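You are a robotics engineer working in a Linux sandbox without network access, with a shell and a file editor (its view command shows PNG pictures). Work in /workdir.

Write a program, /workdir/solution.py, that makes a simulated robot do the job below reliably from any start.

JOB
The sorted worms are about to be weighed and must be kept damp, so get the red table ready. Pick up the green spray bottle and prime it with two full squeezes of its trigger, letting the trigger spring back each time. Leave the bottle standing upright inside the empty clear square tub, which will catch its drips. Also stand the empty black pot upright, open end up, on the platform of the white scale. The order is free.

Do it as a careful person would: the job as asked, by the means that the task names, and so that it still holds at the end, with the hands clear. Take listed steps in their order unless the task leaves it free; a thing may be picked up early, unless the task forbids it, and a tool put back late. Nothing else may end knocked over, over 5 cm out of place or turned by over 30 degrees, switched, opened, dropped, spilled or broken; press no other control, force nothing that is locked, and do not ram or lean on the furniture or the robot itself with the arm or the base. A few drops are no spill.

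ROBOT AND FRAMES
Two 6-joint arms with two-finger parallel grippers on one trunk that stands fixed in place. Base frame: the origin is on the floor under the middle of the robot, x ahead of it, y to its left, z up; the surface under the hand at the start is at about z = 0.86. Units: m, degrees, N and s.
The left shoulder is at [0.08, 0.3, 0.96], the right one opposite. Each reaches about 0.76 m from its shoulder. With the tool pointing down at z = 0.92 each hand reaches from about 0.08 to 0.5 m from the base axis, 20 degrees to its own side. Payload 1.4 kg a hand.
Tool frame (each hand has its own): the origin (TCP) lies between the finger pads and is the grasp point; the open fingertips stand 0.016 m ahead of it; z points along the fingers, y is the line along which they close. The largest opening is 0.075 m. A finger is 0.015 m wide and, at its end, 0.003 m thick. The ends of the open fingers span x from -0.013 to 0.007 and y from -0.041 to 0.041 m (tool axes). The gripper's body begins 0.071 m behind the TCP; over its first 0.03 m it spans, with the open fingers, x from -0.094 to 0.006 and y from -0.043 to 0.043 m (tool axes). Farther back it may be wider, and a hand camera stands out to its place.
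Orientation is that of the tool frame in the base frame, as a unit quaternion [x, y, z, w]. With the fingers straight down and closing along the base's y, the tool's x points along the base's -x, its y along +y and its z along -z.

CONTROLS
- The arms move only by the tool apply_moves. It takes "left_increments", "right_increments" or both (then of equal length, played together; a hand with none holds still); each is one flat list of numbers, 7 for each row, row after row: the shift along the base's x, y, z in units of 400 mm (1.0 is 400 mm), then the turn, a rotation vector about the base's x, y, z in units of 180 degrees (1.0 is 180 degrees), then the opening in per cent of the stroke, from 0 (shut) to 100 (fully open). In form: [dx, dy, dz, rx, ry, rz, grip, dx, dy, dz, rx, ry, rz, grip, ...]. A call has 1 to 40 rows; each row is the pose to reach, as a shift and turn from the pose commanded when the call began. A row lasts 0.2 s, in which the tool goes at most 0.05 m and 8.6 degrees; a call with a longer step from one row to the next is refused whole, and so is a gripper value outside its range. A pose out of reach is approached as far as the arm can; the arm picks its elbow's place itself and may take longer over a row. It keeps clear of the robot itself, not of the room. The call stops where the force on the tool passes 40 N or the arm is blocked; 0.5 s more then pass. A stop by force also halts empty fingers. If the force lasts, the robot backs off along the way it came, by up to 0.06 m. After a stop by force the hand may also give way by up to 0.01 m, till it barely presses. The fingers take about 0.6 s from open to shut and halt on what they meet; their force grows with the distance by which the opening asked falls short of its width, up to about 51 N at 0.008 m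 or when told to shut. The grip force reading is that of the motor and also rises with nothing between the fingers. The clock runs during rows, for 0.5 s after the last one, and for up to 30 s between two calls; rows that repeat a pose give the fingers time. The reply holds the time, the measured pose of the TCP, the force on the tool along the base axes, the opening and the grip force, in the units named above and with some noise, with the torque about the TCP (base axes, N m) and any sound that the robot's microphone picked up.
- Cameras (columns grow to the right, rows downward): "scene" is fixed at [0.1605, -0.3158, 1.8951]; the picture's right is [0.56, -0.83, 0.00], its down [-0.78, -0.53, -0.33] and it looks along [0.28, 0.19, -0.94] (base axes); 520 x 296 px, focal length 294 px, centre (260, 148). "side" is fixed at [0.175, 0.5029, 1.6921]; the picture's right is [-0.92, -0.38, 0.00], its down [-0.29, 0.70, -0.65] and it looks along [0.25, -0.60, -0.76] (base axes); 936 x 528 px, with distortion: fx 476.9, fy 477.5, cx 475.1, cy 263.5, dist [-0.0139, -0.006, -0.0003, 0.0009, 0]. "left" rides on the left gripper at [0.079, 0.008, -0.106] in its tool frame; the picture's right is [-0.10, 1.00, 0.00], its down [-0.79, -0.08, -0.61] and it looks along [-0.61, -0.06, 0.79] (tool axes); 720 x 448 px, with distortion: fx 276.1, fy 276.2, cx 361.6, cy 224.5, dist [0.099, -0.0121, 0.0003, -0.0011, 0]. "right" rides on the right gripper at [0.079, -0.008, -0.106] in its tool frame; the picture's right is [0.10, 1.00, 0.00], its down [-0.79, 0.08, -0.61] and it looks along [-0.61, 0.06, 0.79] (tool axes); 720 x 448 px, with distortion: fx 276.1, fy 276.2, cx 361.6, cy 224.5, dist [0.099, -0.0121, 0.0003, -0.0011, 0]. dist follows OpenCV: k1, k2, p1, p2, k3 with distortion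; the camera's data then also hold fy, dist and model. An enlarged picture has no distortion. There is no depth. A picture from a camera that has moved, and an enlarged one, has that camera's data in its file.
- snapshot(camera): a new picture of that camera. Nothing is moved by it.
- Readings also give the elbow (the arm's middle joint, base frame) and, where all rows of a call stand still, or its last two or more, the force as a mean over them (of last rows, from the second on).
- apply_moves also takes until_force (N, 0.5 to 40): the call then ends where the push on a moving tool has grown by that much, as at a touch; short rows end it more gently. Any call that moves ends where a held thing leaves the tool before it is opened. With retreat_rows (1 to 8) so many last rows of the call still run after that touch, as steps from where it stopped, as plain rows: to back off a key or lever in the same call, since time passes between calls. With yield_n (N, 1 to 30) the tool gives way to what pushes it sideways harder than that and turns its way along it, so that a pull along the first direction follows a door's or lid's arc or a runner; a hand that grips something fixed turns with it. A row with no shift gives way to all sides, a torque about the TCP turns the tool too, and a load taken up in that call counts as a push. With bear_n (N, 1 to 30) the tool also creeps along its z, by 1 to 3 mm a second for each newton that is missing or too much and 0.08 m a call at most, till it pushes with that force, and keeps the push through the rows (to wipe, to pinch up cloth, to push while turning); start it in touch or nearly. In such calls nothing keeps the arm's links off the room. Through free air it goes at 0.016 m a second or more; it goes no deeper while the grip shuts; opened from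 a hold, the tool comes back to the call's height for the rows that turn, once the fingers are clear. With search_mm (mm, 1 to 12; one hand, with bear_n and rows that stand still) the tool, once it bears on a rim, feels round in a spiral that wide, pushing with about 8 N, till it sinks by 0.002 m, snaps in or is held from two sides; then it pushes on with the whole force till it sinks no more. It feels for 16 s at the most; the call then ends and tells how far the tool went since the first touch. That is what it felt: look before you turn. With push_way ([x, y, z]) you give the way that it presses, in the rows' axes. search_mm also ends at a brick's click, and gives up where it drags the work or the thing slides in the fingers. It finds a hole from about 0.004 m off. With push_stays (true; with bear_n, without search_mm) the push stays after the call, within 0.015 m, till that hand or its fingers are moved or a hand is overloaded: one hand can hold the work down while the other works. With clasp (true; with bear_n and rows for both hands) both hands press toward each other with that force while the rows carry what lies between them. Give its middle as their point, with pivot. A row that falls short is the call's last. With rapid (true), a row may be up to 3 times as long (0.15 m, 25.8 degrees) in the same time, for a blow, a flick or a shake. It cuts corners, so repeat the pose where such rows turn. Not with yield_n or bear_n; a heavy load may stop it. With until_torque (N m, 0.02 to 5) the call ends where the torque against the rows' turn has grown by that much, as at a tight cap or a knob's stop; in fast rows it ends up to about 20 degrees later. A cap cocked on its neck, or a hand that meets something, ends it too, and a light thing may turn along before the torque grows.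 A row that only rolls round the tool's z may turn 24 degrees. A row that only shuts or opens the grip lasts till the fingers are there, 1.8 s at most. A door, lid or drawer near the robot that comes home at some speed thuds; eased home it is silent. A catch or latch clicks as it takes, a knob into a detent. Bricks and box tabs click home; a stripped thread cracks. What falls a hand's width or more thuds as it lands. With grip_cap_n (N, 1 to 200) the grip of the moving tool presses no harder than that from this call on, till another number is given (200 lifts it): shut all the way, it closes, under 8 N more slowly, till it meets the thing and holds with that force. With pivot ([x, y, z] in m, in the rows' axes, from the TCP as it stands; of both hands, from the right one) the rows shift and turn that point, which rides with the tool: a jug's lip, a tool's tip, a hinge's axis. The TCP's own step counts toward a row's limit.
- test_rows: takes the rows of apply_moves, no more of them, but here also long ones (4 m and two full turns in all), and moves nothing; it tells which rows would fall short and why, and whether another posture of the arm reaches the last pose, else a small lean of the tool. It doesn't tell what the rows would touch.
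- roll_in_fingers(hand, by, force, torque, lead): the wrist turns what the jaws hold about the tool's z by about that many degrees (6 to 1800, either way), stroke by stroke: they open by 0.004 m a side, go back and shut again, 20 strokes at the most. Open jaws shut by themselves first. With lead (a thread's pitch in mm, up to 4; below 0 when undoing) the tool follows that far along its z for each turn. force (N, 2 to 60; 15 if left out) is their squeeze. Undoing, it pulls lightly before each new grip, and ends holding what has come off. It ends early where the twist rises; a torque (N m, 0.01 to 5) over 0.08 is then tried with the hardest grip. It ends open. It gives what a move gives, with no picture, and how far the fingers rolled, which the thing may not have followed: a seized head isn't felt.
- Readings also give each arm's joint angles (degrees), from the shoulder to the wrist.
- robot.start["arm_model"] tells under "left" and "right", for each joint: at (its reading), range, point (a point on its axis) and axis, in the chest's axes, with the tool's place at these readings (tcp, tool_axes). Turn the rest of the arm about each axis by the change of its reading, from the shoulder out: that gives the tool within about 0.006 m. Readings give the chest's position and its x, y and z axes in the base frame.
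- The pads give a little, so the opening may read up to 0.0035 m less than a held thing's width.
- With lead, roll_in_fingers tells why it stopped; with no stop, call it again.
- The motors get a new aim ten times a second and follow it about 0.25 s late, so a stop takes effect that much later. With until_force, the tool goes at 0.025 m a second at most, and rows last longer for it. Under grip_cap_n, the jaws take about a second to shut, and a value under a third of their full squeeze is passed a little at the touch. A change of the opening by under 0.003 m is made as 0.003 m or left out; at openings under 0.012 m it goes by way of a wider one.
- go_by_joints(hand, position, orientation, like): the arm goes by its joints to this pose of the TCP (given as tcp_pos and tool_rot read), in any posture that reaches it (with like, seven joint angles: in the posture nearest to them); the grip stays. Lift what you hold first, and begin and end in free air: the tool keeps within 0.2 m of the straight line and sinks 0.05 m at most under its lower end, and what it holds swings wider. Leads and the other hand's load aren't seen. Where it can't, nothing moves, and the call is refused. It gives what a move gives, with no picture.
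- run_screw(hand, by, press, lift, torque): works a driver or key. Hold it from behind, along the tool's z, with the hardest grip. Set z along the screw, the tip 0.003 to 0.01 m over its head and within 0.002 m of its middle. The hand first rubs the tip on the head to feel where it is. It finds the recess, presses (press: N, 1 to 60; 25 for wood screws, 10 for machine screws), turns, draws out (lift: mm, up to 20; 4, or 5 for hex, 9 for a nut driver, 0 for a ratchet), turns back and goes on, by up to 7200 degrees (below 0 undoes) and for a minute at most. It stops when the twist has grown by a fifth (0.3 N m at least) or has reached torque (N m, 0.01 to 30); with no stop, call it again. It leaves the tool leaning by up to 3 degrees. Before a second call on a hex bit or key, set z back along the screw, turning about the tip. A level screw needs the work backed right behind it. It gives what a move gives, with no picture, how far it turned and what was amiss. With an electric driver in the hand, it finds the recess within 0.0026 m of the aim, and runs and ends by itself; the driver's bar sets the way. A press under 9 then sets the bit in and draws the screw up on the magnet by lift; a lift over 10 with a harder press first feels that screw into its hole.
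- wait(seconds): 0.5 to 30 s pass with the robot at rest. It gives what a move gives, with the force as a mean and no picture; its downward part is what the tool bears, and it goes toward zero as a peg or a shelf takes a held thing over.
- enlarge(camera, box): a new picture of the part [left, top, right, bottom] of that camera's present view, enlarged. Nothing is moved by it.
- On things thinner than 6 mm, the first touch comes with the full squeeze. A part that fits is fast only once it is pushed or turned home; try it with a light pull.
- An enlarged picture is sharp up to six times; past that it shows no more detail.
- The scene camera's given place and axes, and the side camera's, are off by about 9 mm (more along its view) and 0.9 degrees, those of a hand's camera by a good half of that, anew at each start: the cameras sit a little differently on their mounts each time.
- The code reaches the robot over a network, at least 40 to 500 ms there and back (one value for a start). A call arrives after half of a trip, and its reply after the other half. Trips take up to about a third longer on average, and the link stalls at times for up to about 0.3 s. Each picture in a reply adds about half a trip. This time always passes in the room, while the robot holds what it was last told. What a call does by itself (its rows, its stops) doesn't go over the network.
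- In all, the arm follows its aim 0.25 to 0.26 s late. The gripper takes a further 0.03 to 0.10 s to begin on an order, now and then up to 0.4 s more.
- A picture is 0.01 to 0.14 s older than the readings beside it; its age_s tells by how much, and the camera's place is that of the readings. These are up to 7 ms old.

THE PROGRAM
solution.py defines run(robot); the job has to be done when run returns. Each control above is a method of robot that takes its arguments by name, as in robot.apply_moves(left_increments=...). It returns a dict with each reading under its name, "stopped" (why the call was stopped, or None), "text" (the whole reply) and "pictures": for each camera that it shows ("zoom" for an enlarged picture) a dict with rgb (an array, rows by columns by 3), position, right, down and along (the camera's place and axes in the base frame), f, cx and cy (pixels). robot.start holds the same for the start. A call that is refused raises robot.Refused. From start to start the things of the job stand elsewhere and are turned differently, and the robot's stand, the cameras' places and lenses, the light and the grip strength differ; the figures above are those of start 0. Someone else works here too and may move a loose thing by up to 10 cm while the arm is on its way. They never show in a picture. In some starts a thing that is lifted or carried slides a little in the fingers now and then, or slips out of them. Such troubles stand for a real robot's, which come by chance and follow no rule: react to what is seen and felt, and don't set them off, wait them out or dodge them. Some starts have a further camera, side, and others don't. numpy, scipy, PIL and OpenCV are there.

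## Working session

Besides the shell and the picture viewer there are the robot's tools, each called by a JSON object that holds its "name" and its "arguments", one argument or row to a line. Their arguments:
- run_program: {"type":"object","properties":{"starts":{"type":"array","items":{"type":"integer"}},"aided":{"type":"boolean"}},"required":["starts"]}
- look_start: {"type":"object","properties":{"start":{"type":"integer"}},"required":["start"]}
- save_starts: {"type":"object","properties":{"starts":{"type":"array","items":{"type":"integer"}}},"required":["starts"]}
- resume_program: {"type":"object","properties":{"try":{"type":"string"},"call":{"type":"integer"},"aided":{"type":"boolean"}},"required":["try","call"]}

Start 0 reads:
time: 0.0
left_tcp_pos: [0.3057, 0.3014, 0.889]
left_tool_rot: [0.003, 1.0, 0.003, 0.001]
left_ft_force: [-0.5, 0.1, 0.2]
left_wrist_torque: [0.02, 0.03, -0.02]
left_opening: 0.0749
left_grasp_force: 0.0
left_joint angles: [0.0, 7.6, 0.0, 117.7, 54.7, 90.3, -0.3]
left_elbow: [0.115, 0.3001, 1.2218]
right_tcp_pos: [0.499, -0.299, 0.8889]
right_tool_rot: [-0.002, 1.0, 0.002, 0.008]
right_ft_force: [-0.5, -0.4, 0.0]
right_wrist_torque: [0.02, 0.02, 0.0]
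right_opening: 0.0749
right_grasp_force: 0.1
right_joint angles: [0.1, 51.6, 0.0, 50.8, 76.7, 89.8, -0.2]
right_elbow: [0.287, -0.3001, 1.1239]
chest position: [-0.0001, -0.0001, 0.96]
chest axes: [[1.0, 0.0, 0.0], [0.0, 1.0, 0.0], [0.0, 0.0, 1.0]]
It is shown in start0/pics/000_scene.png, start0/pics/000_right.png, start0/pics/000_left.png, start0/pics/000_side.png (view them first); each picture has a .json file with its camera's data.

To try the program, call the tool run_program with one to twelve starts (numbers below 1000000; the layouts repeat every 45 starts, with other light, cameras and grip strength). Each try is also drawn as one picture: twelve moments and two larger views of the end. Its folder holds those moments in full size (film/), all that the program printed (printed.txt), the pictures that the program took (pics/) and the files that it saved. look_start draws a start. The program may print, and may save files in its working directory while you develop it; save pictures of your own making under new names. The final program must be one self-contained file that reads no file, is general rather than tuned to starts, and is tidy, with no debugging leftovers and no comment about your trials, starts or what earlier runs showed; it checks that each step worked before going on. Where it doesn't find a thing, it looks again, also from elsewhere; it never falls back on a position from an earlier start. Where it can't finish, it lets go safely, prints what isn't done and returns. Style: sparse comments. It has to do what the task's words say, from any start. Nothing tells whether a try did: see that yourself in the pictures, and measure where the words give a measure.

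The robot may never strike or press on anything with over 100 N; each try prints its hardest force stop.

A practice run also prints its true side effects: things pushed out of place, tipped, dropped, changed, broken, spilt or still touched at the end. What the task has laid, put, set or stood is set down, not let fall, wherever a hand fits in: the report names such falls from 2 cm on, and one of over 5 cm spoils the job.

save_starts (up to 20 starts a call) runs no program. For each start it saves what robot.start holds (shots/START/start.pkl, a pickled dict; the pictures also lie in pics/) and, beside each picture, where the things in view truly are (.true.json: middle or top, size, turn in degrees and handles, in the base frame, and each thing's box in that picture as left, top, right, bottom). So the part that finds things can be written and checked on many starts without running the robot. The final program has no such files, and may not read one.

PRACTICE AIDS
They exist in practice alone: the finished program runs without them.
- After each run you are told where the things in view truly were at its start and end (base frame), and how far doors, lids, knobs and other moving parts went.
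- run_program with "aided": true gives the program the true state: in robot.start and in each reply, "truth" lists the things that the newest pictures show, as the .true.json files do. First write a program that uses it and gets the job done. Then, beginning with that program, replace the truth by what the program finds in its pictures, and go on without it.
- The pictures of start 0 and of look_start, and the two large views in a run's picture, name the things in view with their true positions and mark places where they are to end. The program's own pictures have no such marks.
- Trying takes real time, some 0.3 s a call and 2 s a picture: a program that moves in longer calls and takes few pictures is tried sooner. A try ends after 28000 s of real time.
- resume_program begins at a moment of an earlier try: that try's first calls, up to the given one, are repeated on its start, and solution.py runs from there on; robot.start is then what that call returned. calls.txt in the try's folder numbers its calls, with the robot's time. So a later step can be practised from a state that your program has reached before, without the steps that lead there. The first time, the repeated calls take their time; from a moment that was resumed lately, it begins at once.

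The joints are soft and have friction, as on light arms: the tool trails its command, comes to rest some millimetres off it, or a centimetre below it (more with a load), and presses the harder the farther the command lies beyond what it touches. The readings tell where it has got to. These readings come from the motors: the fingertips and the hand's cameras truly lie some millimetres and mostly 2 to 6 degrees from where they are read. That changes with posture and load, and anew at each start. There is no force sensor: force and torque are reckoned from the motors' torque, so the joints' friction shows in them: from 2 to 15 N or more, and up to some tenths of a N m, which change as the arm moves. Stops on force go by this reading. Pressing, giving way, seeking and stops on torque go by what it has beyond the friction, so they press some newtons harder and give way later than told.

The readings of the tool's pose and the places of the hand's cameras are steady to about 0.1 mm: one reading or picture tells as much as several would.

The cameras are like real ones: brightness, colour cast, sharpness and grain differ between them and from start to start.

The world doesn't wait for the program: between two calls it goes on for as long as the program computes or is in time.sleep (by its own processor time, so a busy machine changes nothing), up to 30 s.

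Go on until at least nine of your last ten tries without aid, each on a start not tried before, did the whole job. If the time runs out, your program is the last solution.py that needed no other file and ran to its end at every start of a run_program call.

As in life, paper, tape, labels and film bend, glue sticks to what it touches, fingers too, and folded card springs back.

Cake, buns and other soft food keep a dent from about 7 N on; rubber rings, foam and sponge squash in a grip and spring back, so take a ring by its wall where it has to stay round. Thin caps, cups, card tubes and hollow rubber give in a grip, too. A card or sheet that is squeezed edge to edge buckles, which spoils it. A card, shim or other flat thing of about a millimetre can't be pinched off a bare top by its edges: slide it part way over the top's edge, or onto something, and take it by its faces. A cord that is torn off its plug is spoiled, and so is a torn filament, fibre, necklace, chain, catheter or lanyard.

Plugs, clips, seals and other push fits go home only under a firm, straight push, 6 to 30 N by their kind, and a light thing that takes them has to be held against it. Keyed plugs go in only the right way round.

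```bash
cd /workdir; ls -laR . | head -50; nproc; free -g; python3 -c "import cv2, scipy, numpy; print(cv2.__version__, scipy.__version__, numpy.__version__)"; pip list 2>/dev/null
```

```text
.:
total 16
drwxr-xr-x  4 agent agent 4096 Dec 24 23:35 .
drwxr-xr-x 22 root  root  4096 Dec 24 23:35 ..
drwxr-xr-x  2 agent agent 4096 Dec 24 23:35 pics
drwxr-xr-x  3 agent agent 4096 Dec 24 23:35 start0

./pics:
total 8
drwxr-xr-x 2 agent agent 4096 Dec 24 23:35 .
drwxr-xr-x 4 agent agent 4096 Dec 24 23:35 ..

./start0:
total 12
drwxr-xr-x 3 agent agent 4096 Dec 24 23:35 .
drwxr-xr-x 4 agent agent 4096 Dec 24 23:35 ..
drwxr-xr-x 2 agent agent 4096 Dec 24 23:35 pics

./start0/pics:
total 1656
drwxr-xr-x 2 agent agent   4096 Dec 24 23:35 .
drwxr-xr-x 3 agent agent   4096 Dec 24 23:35 ..
-rw-r--r-- 1 agent agent    276 Jan  1  1970 000_left.json
-rw-r--r-- 1 agent agent 331360 Jan  1  1970 000_left.png
-rw-r--r-- 1 agent agent    276 Jan  1  1970 000_right.json
-rw-r--r-- 1 agent agent 358578 Jan  1  1970 000_right.png
-rw-r--r-- 1 agent agent    198 Jan  1  1970 000_scene.json
-rw-r--r-- 1 agent agent 242516 Jan  1  1970 000_scene.png
-rw-r--r-- 1 agent agent    277 Jan  1  1970 000_side.json
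-rw-r--r-- 1 agent agent 729147 Jan  1  1970 000_side.png
2
               total        used        free      shared  buff/cache   available
Mem:               3           0           3           0           0           3
Swap:              0           0           0
4.12.0 1.16.1 2.3.5
```

View /workdir/start0/pics/000_scene.png

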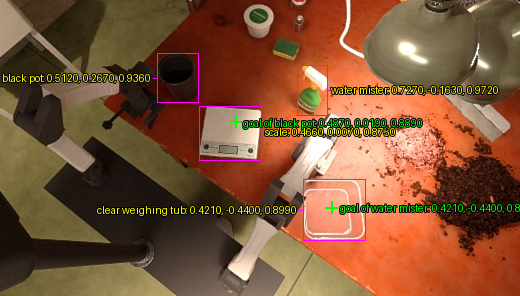

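View /workdir/start0/pics/000_side.png

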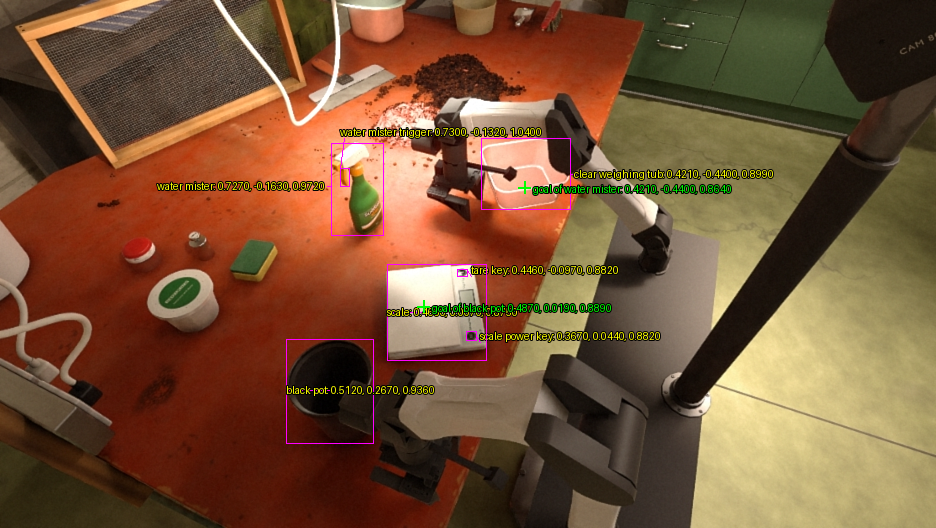

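View /workdir/start0/pics/000_left.png

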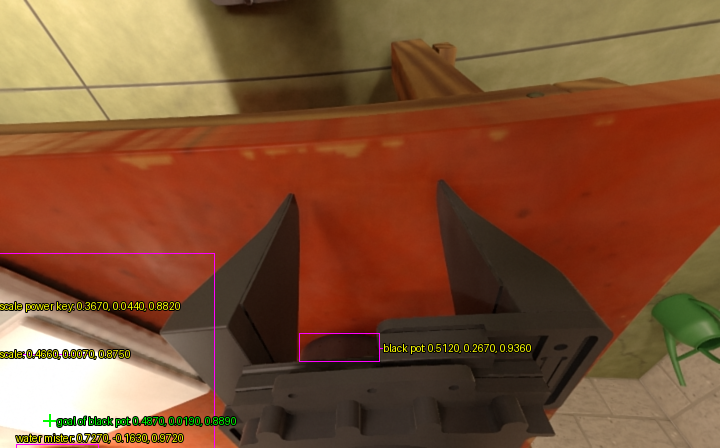

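View /workdir/start0/pics/000_right.png

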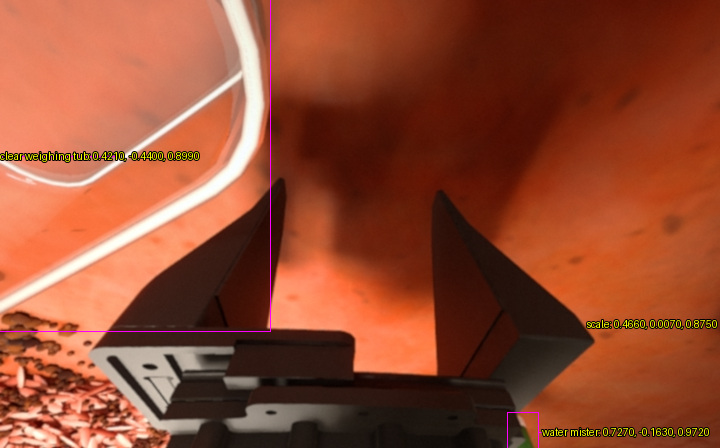

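{"name": "save_starts", "arguments": {
  "starts": [0,1,2,3,4,5,6,7,8,9,10,11,12,13,14,15,16,17,18,19]
}}

```text
shots/0: start.pkl, pics/000_scene.true.json, pics/000_right.true.json, pics/000_left.true.json, pics/000_side.true.json
shots/1: start.pkl, pics/000_scene.true.json, pics/000_right.true.json, pics/000_left.true.json, pics/000_side.true.json
shots/2: start.pkl, pics/000_scene.true.json, pics/000_right.true.json, pics/000_left.true.json, pics/000_side.true.json
shots/3: start.pkl, pics/000_scene.true.json, pics/000_right.true.json, pics/000_left.true.json, pics/000_side.true.json
shots/4: start.pkl, pics/000_scene.true.json, pics/000_right.true.json, pics/000_left.true.json, pics/000_side.true.json
start 5: the simulator could not run this start; take another
shots/6: start.pkl, pics/000_scene.true.json, pics/000_right.true.json, pics/000_left.true.json, pics/000_side.true.json
shots/7: start.pkl, pics/000_scene.true.json, pics/000_right.true.json, pics/000_left.true.json, pics/000_side.true.json
shots/8: start.pkl, pics/000_scene.true.json, pics/000_right.true.json, pics/000_left.true.json, pics/000_side.true.json
shots/9: start.pkl, pics/000_scene.true.json, pics/000_right.true.json, pics/000_left.true.json, pics/000_side.true.json
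shots/10: start.pkl, pics/000_scene.true.json, pics/000_right.true.json, pics/000_left.true.json, pics/000_side.true.json
shots/11: start.pkl, pics/000_scene.true.json, pics/000_right.true.json, pics/000_left.true.json, pics/000_side.true.json
shots/12: start.pkl, pics/000_scene.true.json, pics/000_right.true.json, pics/000_left.true.json, pics/000_side.true.json
shots/13: start.pkl, pics/000_scene.true.json, pics/000_right.true.json, pics/000_left.true.json, pics/000_side.true.json
shots/14: start.pkl, pics/000_scene.true.json, pics/000_right.true.json, pics/000_left.true.json, pics/000_side.true.json
shots/15: start.pkl, pics/000_scene.true.json, pics/000_right.true.json, pics/000_left.true.json, pics/000_side.true.json
shots/16: start.pkl, pics/000_scene.true.json, pics/000_right.true.json, pics/000_left.true.json, pics/000_side.true.json
shots/17: start.pkl, pics/000_scene.true.json, pics/000_right.true.json, pics/000_left.true.json, pics/000_side.true.json
shots/18: start.pkl, pics/000_scene.true.json, pics/000_right.true.json, pics/000_left.true.json, pics/000_side.true.json
start 19: the simulator could not run this start; take another
```

```bash
cd /workdir; cat start0/pics/*.json; python3 -V; python3 -c "
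import pkgutil
print([m.name for m in pkgutil.iter_modules() if 'site-packages' in str(m.module_finder) or 'dist-packages' in str(m.module_finder)])"; which gcc g++ cc
```

```text
{"position": [0.2256, 0.3096, 0.9948], "right": [0.1021, 0.9948, 0.0054], "down": [0.7864, -0.0841, 0.612], "along": [0.6092, -0.0583, -0.7909], "f": 276.1, "cx": 361.6, "cy": 224.5, "fy": 276.2, "dist": [0.099, -0.0121, 0.0003, -0.0011, 0], "model": "radial", "age_s": 0.074}{"position": [0.4175, -0.3074, 0.994], "right": [-0.1017, 0.9948, 0.0019], "down": [0.7777, 0.0783, 0.6237], "along": [0.6203, 0.0649, -0.7817], "f": 276.1, "cx": 361.6, "cy": 224.5, "fy": 276.2, "dist": [0.099, -0.0121, 0.0003, -0.0011, 0], "model": "radial", "age_s": 0.091}{"position": [0.1605, -0.3158, 1.8951], "right": [0.5635, -0.8261, 0.0], "down": [-0.7789, -0.5312, -0.3334], "along": [0.2754, 0.1878, -0.9428], "f": 293.8, "cx": 260.0, "cy": 148.0, "age_s": 0.08}{"position": [0.175, 0.5029, 1.6921], "right": [-0.9248, -0.3805, 0.0], "down": [-0.2898, 0.7044, -0.6479], "along": [0.2465, -0.5992, -0.7617], "f": 476.9, "cx": 475.1, "cy": 263.5, "fy": 477.5, "dist": [-0.0139, -0.006, -0.0003, 0.0009, 0], "model": "radial", "age_s": 0.092}Python 3.13.15
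['OpenGL', 'PIL', 'absl', 'etils', 'fsspec', 'glfw', 'importlib_resources', 'mujoco', 'numpy', 'scipy', 'typing_extensions', 'zipp']which: no gcc in (/usr/local/sbin:/usr/local/bin:/usr/sbin:/usr/bin:/sbin:/bin)
which: no g++ in (/usr/local/sbin:/usr/local/bin:/usr/sbin:/usr/bin:/sbin:/bin)
which: no cc in (/usr/local/sbin:/usr/local/bin:/usr/sbin:/usr/bin:/sbin:/bin)
```

{"name": "save_starts", "arguments": {
  "starts": [20,21,22,23,24,25,26,27,28,29,30,31,32,33,34,35,36,37,38,39]
}}

```text
shots/20: start.pkl, pics/000_scene.true.json, pics/000_right.true.json, pics/000_left.true.json, pics/000_side.true.json
shots/21: start.pkl, pics/000_scene.true.json, pics/000_right.true.json, pics/000_left.true.json, pics/000_side.true.json
shots/22: start.pkl, pics/000_scene.true.json, pics/000_right.true.json, pics/000_left.true.json, pics/000_side.true.json
shots/23: start.pkl, pics/000_scene.true.json, pics/000_right.true.json, pics/000_left.true.json, pics/000_side.true.json
shots/24: start.pkl, pics/000_scene.true.json, pics/000_right.true.json, pics/000_left.true.json, pics/000_side.true.json
shots/25: start.pkl, pics/000_scene.true.json, pics/000_right.true.json, pics/000_left.true.json, pics/000_side.true.json
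shots/26: start.pkl, pics/000_scene.true.json, pics/000_right.true.json, pics/000_left.true.json, pics/000_side.true.json
shots/27: start.pkl, pics/000_scene.true.json, pics/000_right.true.json, pics/000_left.true.json, pics/000_side.true.json
shots/28: start.pkl, pics/000_scene.true.json, pics/000_right.true.json, pics/000_left.true.json, pics/000_side.true.json
shots/29: start.pkl, pics/000_scene.true.json, pics/000_right.true.json, pics/000_left.true.json, pics/000_side.true.json
shots/30: start.pkl, pics/000_scene.true.json, pics/000_right.true.json, pics/000_left.true.json, pics/000_side.true.json
shots/31: start.pkl, pics/000_scene.true.json, pics/000_right.true.json, pics/000_left.true.json, pics/000_side.true.json
shots/32: start.pkl, pics/000_scene.true.json, pics/000_right.true.json, pics/000_left.true.json, pics/000_side.true.json
shots/33: start.pkl, pics/000_scene.true.json, pics/000_right.true.json, pics/000_left.true.json, pics/000_side.true.json
shots/34: start.pkl, pics/000_scene.true.json, pics/000_right.true.json, pics/000_left.true.json, pics/000_side.true.json
start 35: the simulator could not run this start; take another
shots/36: start.pkl, pics/000_scene.true.json, pics/000_right.true.json, pics/000_left.true.json, pics/000_side.true.json
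shots/37: start.pkl, pics/000_scene.true.json, pics/000_right.true.json, pics/000_left.true.json, pics/000_side.true.json
shots/38: start.pkl, pics/000_scene.true.json, pics/000_right.true.json, pics/000_left.true.json, pics/000_side.true.json
start 39: the simulator could not run this start; take another
```

```bash
cd /workdir; ls -R shots/0; cat shots/0/pics/000_scene.true.json; echo; cat shots/0/pics/000_side.true.json; python3 -c "
import pickle
d=pickle.load(open('shots/0/start.pkl','rb'))
for k,v in d.items():
    if k=='pictures':
        for c,p in v.items(): print(c,{a:(b if a!='rgb' else b.shape) for a,b in p.items()})
    else: print(k,repr(v))
"
```

```text
shots/0:
pics
start.pkl

shots/0/pics:
000_left.json
000_left.png
000_left.true.json
000_right.json
000_right.png
000_right.true.json
000_scene.json
000_scene.png
000_scene.true.json
000_side.json
000_side.png
000_side.true.json
{"time_s": 0.0, "things": [{"name": "water mister", "centre": [0.727, -0.163, 0.972], "size": [0.099, 0.052, 0.225], "yaw": -95.0, "tilt": 0, "foot_top_z": [0.86, 1.085], "box": [297, 65, 327, 115]}, {"name": "water mister trigger", "centre": [0.73, -0.132, 1.04], "handles": [[0.73, -0.125, 1.035]], "moves": "turns", "axis": [-1.0, 0.1, 0.0], "pivot": [0.729, -0.136, 1.063], "now": -0.0, "shut_open": [0.0, 20.0]}, {"name": "weigh tub", "top": [0.421, -0.44, 0.864], "size": [0.154, 0.154], "yaw": -55.0}, {"name": "black pot", "centre": [0.512, 0.267, 0.936], "size": [0.132, 0.129, 0.153], "yaw": -154.0, "tilt": 0, "foot_top_z": [0.86, 1.013], "box": [157, 53, 198, 102]}, {"name": "scale platform", "top": [0.487, 0.019, 0.889], "size": [0.2, 0.136], "yaw": -61.0}, {"name": "clear weighing tub", "centre": [0.421, -0.44, 0.899], "size": [0.184, 0.184, 0.078], "yaw": -55.0, "tilt": 0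, "foot_top_z": [0.86, 0.938], "box": [303, 179, 365, 240]}, {"name": "tare key", "centre": [0.446, -0.097, 0.882], "handles": [[0.446, -0.097, 0.884]], "moves": "slides", "axis": [0.0, 0.0, -1.0], "now": -0.0, "shut_open": [0.0, 0.002]}, {"name": "scale power key", "centre": [0.367, 0.044, 0.882], "handles": [[0.367, 0.044, 0.884]], "moves": "slides", "axis": [0.0, 0.0, -1.0], "now": -0.0, "shut_open": [0.0, 0.002]}, {"name": "scale", "centre": [0.466, 0.007, 0.875], "size": [0.21, 0.193, 0.03], "yaw": -61.0, "tilt": 0, "foot_top_z": [0.86, 0.89], "box": [199, 106, 261, 160]}]}
{"time_s": 0.0, "things": [{"name": "water mister", "centre": [0.727, -0.163, 0.972], "size": [0.099, 0.052, 0.225], "yaw": -95.0, "tilt": 0, "foot_top_z": [0.86, 1.085], "box": [331, 143, 383, 235]}, {"name": "water mister trigger", "centre": [0.73, -0.132, 1.04], "handles": [[0.73, -0.125, 1.035]], "moves": "turns", "axis": [-1.0, 0.1, 0.0], "pivot": [0.729, -0.136, 1.063], "now": -0.0, "shut_open": [0.0, 20.0], "box": [340, 168, 349, 186]}, {"name": "weigh tub", "top": [0.421, -0.44, 0.864], "size": [0.154, 0.154], "yaw": -55.0}, {"name": "black pot", "centre": [0.512, 0.267, 0.936], "size": [0.132, 0.129, 0.153], "yaw": -154.0, "tilt": 0, "foot_top_z": [0.86, 1.013], "box": [286, 339, 373, 443]}, {"name": "scale platform", "top": [0.487, 0.019, 0.889], "size": [0.2, 0.136], "yaw": -61.0}, {"name": "clear weighing tub", "centre": [0.421, -0.44, 0.899], "size": [0.184, 0.184, 0.078], "yaw": -55.0, "tilt": 0, "foot_top_z": [0.86, 0.938], "box": [481, 138, 570, 209]}, {"name": "tare key", "centre": [0.446, -0.097, 0.882], "handles": [[0.446, -0.097, 0.884]], "moves": "slides", "axis": [0.0, 0.0, -1.0], "now": -0.0, "shut_open": [0.0, 0.002], "box": [457, 269, 467, 276]}, {"name": "scale power key",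 "centre": [0.367, 0.044, 0.882], "handles": [[0.367, 0.044, 0.884]], "moves": "slides", "axis": [0.0, 0.0, -1.0], "now": -0.0, "shut_open": [0.0, 0.002], "box": [466, 331, 476, 340]}, {"name": "scale", "centre": [0.466, 0.007, 0.875], "size": [0.21, 0.193, 0.03], "yaw": -61.0, "tilt": 0, "foot_top_z": [0.86, 0.89], "box": [387, 264, 486, 360]}]}stopped None
text 'time: 0.0\nleft_tcp_pos: [0.3057, 0.3014, 0.889]\nleft_tool_rot: [0.003, 1.0, 0.003, 0.001]\nleft_ft_force: [-0.5, 0.1, 0.2]\nleft_wrist_torque: [0.02, 0.03, -0.02]\nleft_opening: 0.0749\nleft_grasp_force: 0.0\nleft_joint angles: [0.0, 7.6, 0.0, 117.7, 54.7, 90.3, -0.3]\nleft_elbow: [0.115, 0.3001, 1.2218]\nright_tcp_pos: [0.499, -0.299, 0.8889]\nright_tool_rot: [-0.002, 1.0, 0.002, 0.008]\nright_ft_force: [-0.5, -0.4, 0.0]\nright_wrist_torque: [0.02, 0.02, 0.0]\nright_opening: 0.0749\nright_grasp_force: 0.1\nright_joint angles: [0.1, 51.6, 0.0, 50.8, 76.7, 89.8, -0.2]\nright_elbow: [0.287, -0.3001, 1.1239]\nchest position: [-0.0001, -0.0001, 0.96]\nchest axes: [[1.0, 0.0, 0.0], [0.0, 1.0, 0.0], [0.0, 0.0, 1.0]]'
time 0.0
left_tcp_pos [0.3057, 0.3014, 0.889]
left_tool_rot [0.003, 1.0, 0.003, 0.001]
left_ft_force [-0.5, 0.1, 0.2]
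left_wrist_torque [0.02, 0.03, -0.02]
left_opening 0.0749
left_grasp_force 0.0
left_joint angles [0.0, 7.6, 0.0, 117.7, 54.7, 90.3, -0.3]
left_elbow [0.115, 0.3001, 1.2218]
right_tcp_pos [0.499, -0.299, 0.8889]
right_tool_rot [-0.002, 1.0, 0.002, 0.008]
right_ft_force [-0.5, -0.4, 0.0]
right_wrist_torque [0.02, 0.02, 0.0]
right_opening 0.0749
right_grasp_force 0.1
right_joint angles [0.1, 51.6, 0.0, 50.8, 76.7, 89.8, -0.2]
right_elbow [0.287, -0.3001, 1.1239]
chest position [-0.0001, -0.0001, 0.96]
chest axes [[1.0, 0.0, 0.0], [0.0, 1.0, 0.0], [0.0, 0.0, 1.0]]
scene {'position': array([ 0.1605, -0.3158,  1.8951]), 'right': array([ 0.5635, -0.8261,  0.    ]), 'down': array([-0.7789, -0.5312, -0.3334]), 'along': array([ 0.2754,  0.1878, -0.9428]), 'f': 293.8, 'cx': 260.0, 'cy': 148.0, 'age_s': 0.08, 'rgb': (296, 520, 3)}
right {'position': array([ 0.4175, -0.3074,  0.994 ]), 'right': array([-0.1017,  0.9948,  0.0019]), 'down': array([0.7777, 0.0783, 0.6237]), 'along': array([ 0.6203,  0.0649, -0.7817]), 'f': 276.1, 'cx': 361.6, 'cy': 224.5, 'fy': 276.2, 'dist': array([ 0.099 , -0.0121,  0.0003, -0.0011,  0.    ]), 'model': 'radial', 'age_s': 0.091, 'rgb': (448, 720, 3)}
left {'position': array([0.2256, 0.3096, 0.9948]), 'right': array([0.1021, 0.9948, 0.0054]), 'down': array([ 0.7864, -0.0841,  0.612 ]), 'along': array([ 0.6092, -0.0583, -0.7909]), 'f': 276.1, 'cx': 361.6, 'cy': 224.5, 'fy': 276.2, 'dist': array([ 0.099 , -0.0121,  0.0003, -0.0011,  0.    ]), 'model': 'radial', 'age_s': 0.074, 'rgb': (448, 720, 3)}
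side {'position': array([0.175 , 0.5029, 1.6921]), 'right': array([-0.9248, -0.3805,  0.    ]), 'down': array([-0.2898,  0.7044, -0.6479]), 'along': array([ 0.2465, -0.5992, -0.7617]), 'f': 476.9, 'cx': 475.1, 'cy': 263.5, 'fy': 477.5, 'dist': array([-0.0139, -0.006 , -0.0003,  0.0009,  0.    ]), 'model': 'radial', 'age_s': 0.092, 'rgb': (528, 936, 3)}
arm_model {'left': {'at': [-0.03, 7.59, 0.0, 117.68, 54.66, 90.34, -0.29], 'range': [[-148.0, 173.0], [-88.0, 118.0], [0.0, 0.0], [2.0, 175.0], [-88.0, 88.0], [2.0, 178.0], [-118.0, 118.0]], 'point': [[0.06, 0.3, -0.0409], [0.08, 0.3, 0.0], [0.08, 0.3, 0.0], [0.1149, 0.3, 0.2617], [0.3496, 0.3001, 0.1692], [0.3891, 0.3002, 0.0953], [0.3497, 0.3003, 0.0599]], 'axis': [[0.0, 0.0, -1.0], [-0.0005, 1.0, 0.0], [0.0, 0.0, 0.0], [-0.0005, 1.0, 0.0], [-0.0005, 1.0, 0.0], [1.0, 0.0005, 0.0012], [-0.0012, -0.0059, 1.0]], 'slides': [False, False, False, False, False, False, False], 'tcp': [0.3058, 0.3013, -0.0711], 'tool_axes': [[-1.0, 0.0047, -0.0012], [0.0047, 1.0, 0.0059], [0.0012, 0.0059, -1.0]]}, 'right': {'at': [0.06, 51.63, 0.0, 50.78, 76.71, 89.77, -0.16], 'range': [[-148.0, 173.0], [-88.0, 118.0], [0.0, 0.0], [2.0, 175.0], [-88.0, 88.0], [2.0, 178.0], [-118.0, 118.0]], 'point': [[0.06, -0.3, -0.0409], [0.08, -0.3, 0.0], [0.08, -0.3, 0.0], [0.287, -0.2997, 0.1639], [0.5392, -0.2994, 0.1698], [0.5798, -0.2994, 0.0964], [0.5408, -0.2993, 0.0605]], 'axis': [[0.0, 0.0, 1.0], [-0.0011, 1.0, 0.0], [0.0, 0.0, 0.0], [-0.0011, 1.0, 0.0], [-0.0011, 1.0, 0.0], [-0.9999, -0.0011, -0.0154], [0.0154, 0.004, -0.9999]], 'slides': [False, False, False, False, False, False, False], 'tcp': [0.4989, -0.299, -0.0711], 'tool_axes': [[-0.9999, -0.004, -0.0154], [-0.0041, 1.0, 0.0039], [0.0154, 0.004, -0.9999]]}}
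```

{"name": "save_starts", "arguments": {
  "starts": [40,41,42,43,44,50,64,80,84,45,46,47,48,49,51,52,53,54,55,56]
}}

```text
shots/40: start.pkl, pics/000_scene.true.json, pics/000_right.true.json, pics/000_left.true.json, pics/000_side.true.json
shots/41: start.pkl, pics/000_scene.true.json, pics/000_right.true.json, pics/000_left.true.json, pics/000_side.true.json
shots/42: start.pkl, pics/000_scene.true.json, pics/000_right.true.json, pics/000_left.true.json, pics/000_side.true.json
shots/43: start.pkl, pics/000_scene.true.json, pics/000_right.true.json, pics/000_left.true.json, pics/000_side.true.json
shots/44: start.pkl, pics/000_scene.true.json, pics/000_right.true.json, pics/000_left.true.json, pics/000_side.true.json
shots/50: start.pkl, pics/000_scene.true.json, pics/000_right.true.json, pics/000_left.true.json, pics/000_side.true.json
start 64: the simulator could not run this start; take another
start 80: the simulator could not run this start; take another
start 84: the simulator could not run this start; take another
shots/45: start.pkl, pics/000_scene.true.json, pics/000_right.true.json, pics/000_left.true.json, pics/000_side.true.json
shots/46: start.pkl, pics/000_scene.true.json, pics/000_right.true.json, pics/000_left.true.json, pics/000_side.true.json
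shots/47: start.pkl, pics/000_scene.true.json, pics/000_right.true.json, pics/000_left.true.json, pics/000_side.true.json
shots/48: start.pkl, pics/000_scene.true.json, pics/000_right.true.json, pics/000_left.true.json, pics/000_side.true.json
shots/49: start.pkl, pics/000_scene.true.json, pics/000_right.true.json, pics/000_left.true.json, pics/000_side.true.json
shots/51: start.pkl, pics/000_scene.true.json, pics/000_right.true.json, pics/000_left.true.json, pics/000_side.true.json
shots/52: start.pkl, pics/000_scene.true.json, pics/000_right.true.json, pics/000_left.true.json, pics/000_side.true.json
shots/53: start.pkl, pics/000_scene.true.json, pics/000_right.true.json, pics/000_left.true.json, pics/000_side.true.json
shots/54: start.pkl, pics/000_scene.true.json, pics/000_right.true.json, pics/000_left.true.json, pics/000_side.true.json
shots/55: start.pkl, pics/000_scene.true.json, pics/000_right.true.json, pics/000_left.true.json, pics/000_side.true.json
shots/56: start.pkl, pics/000_scene.true.json, pics/000_right.true.json, pics/000_left.true.json, pics/000_side.true.json
```

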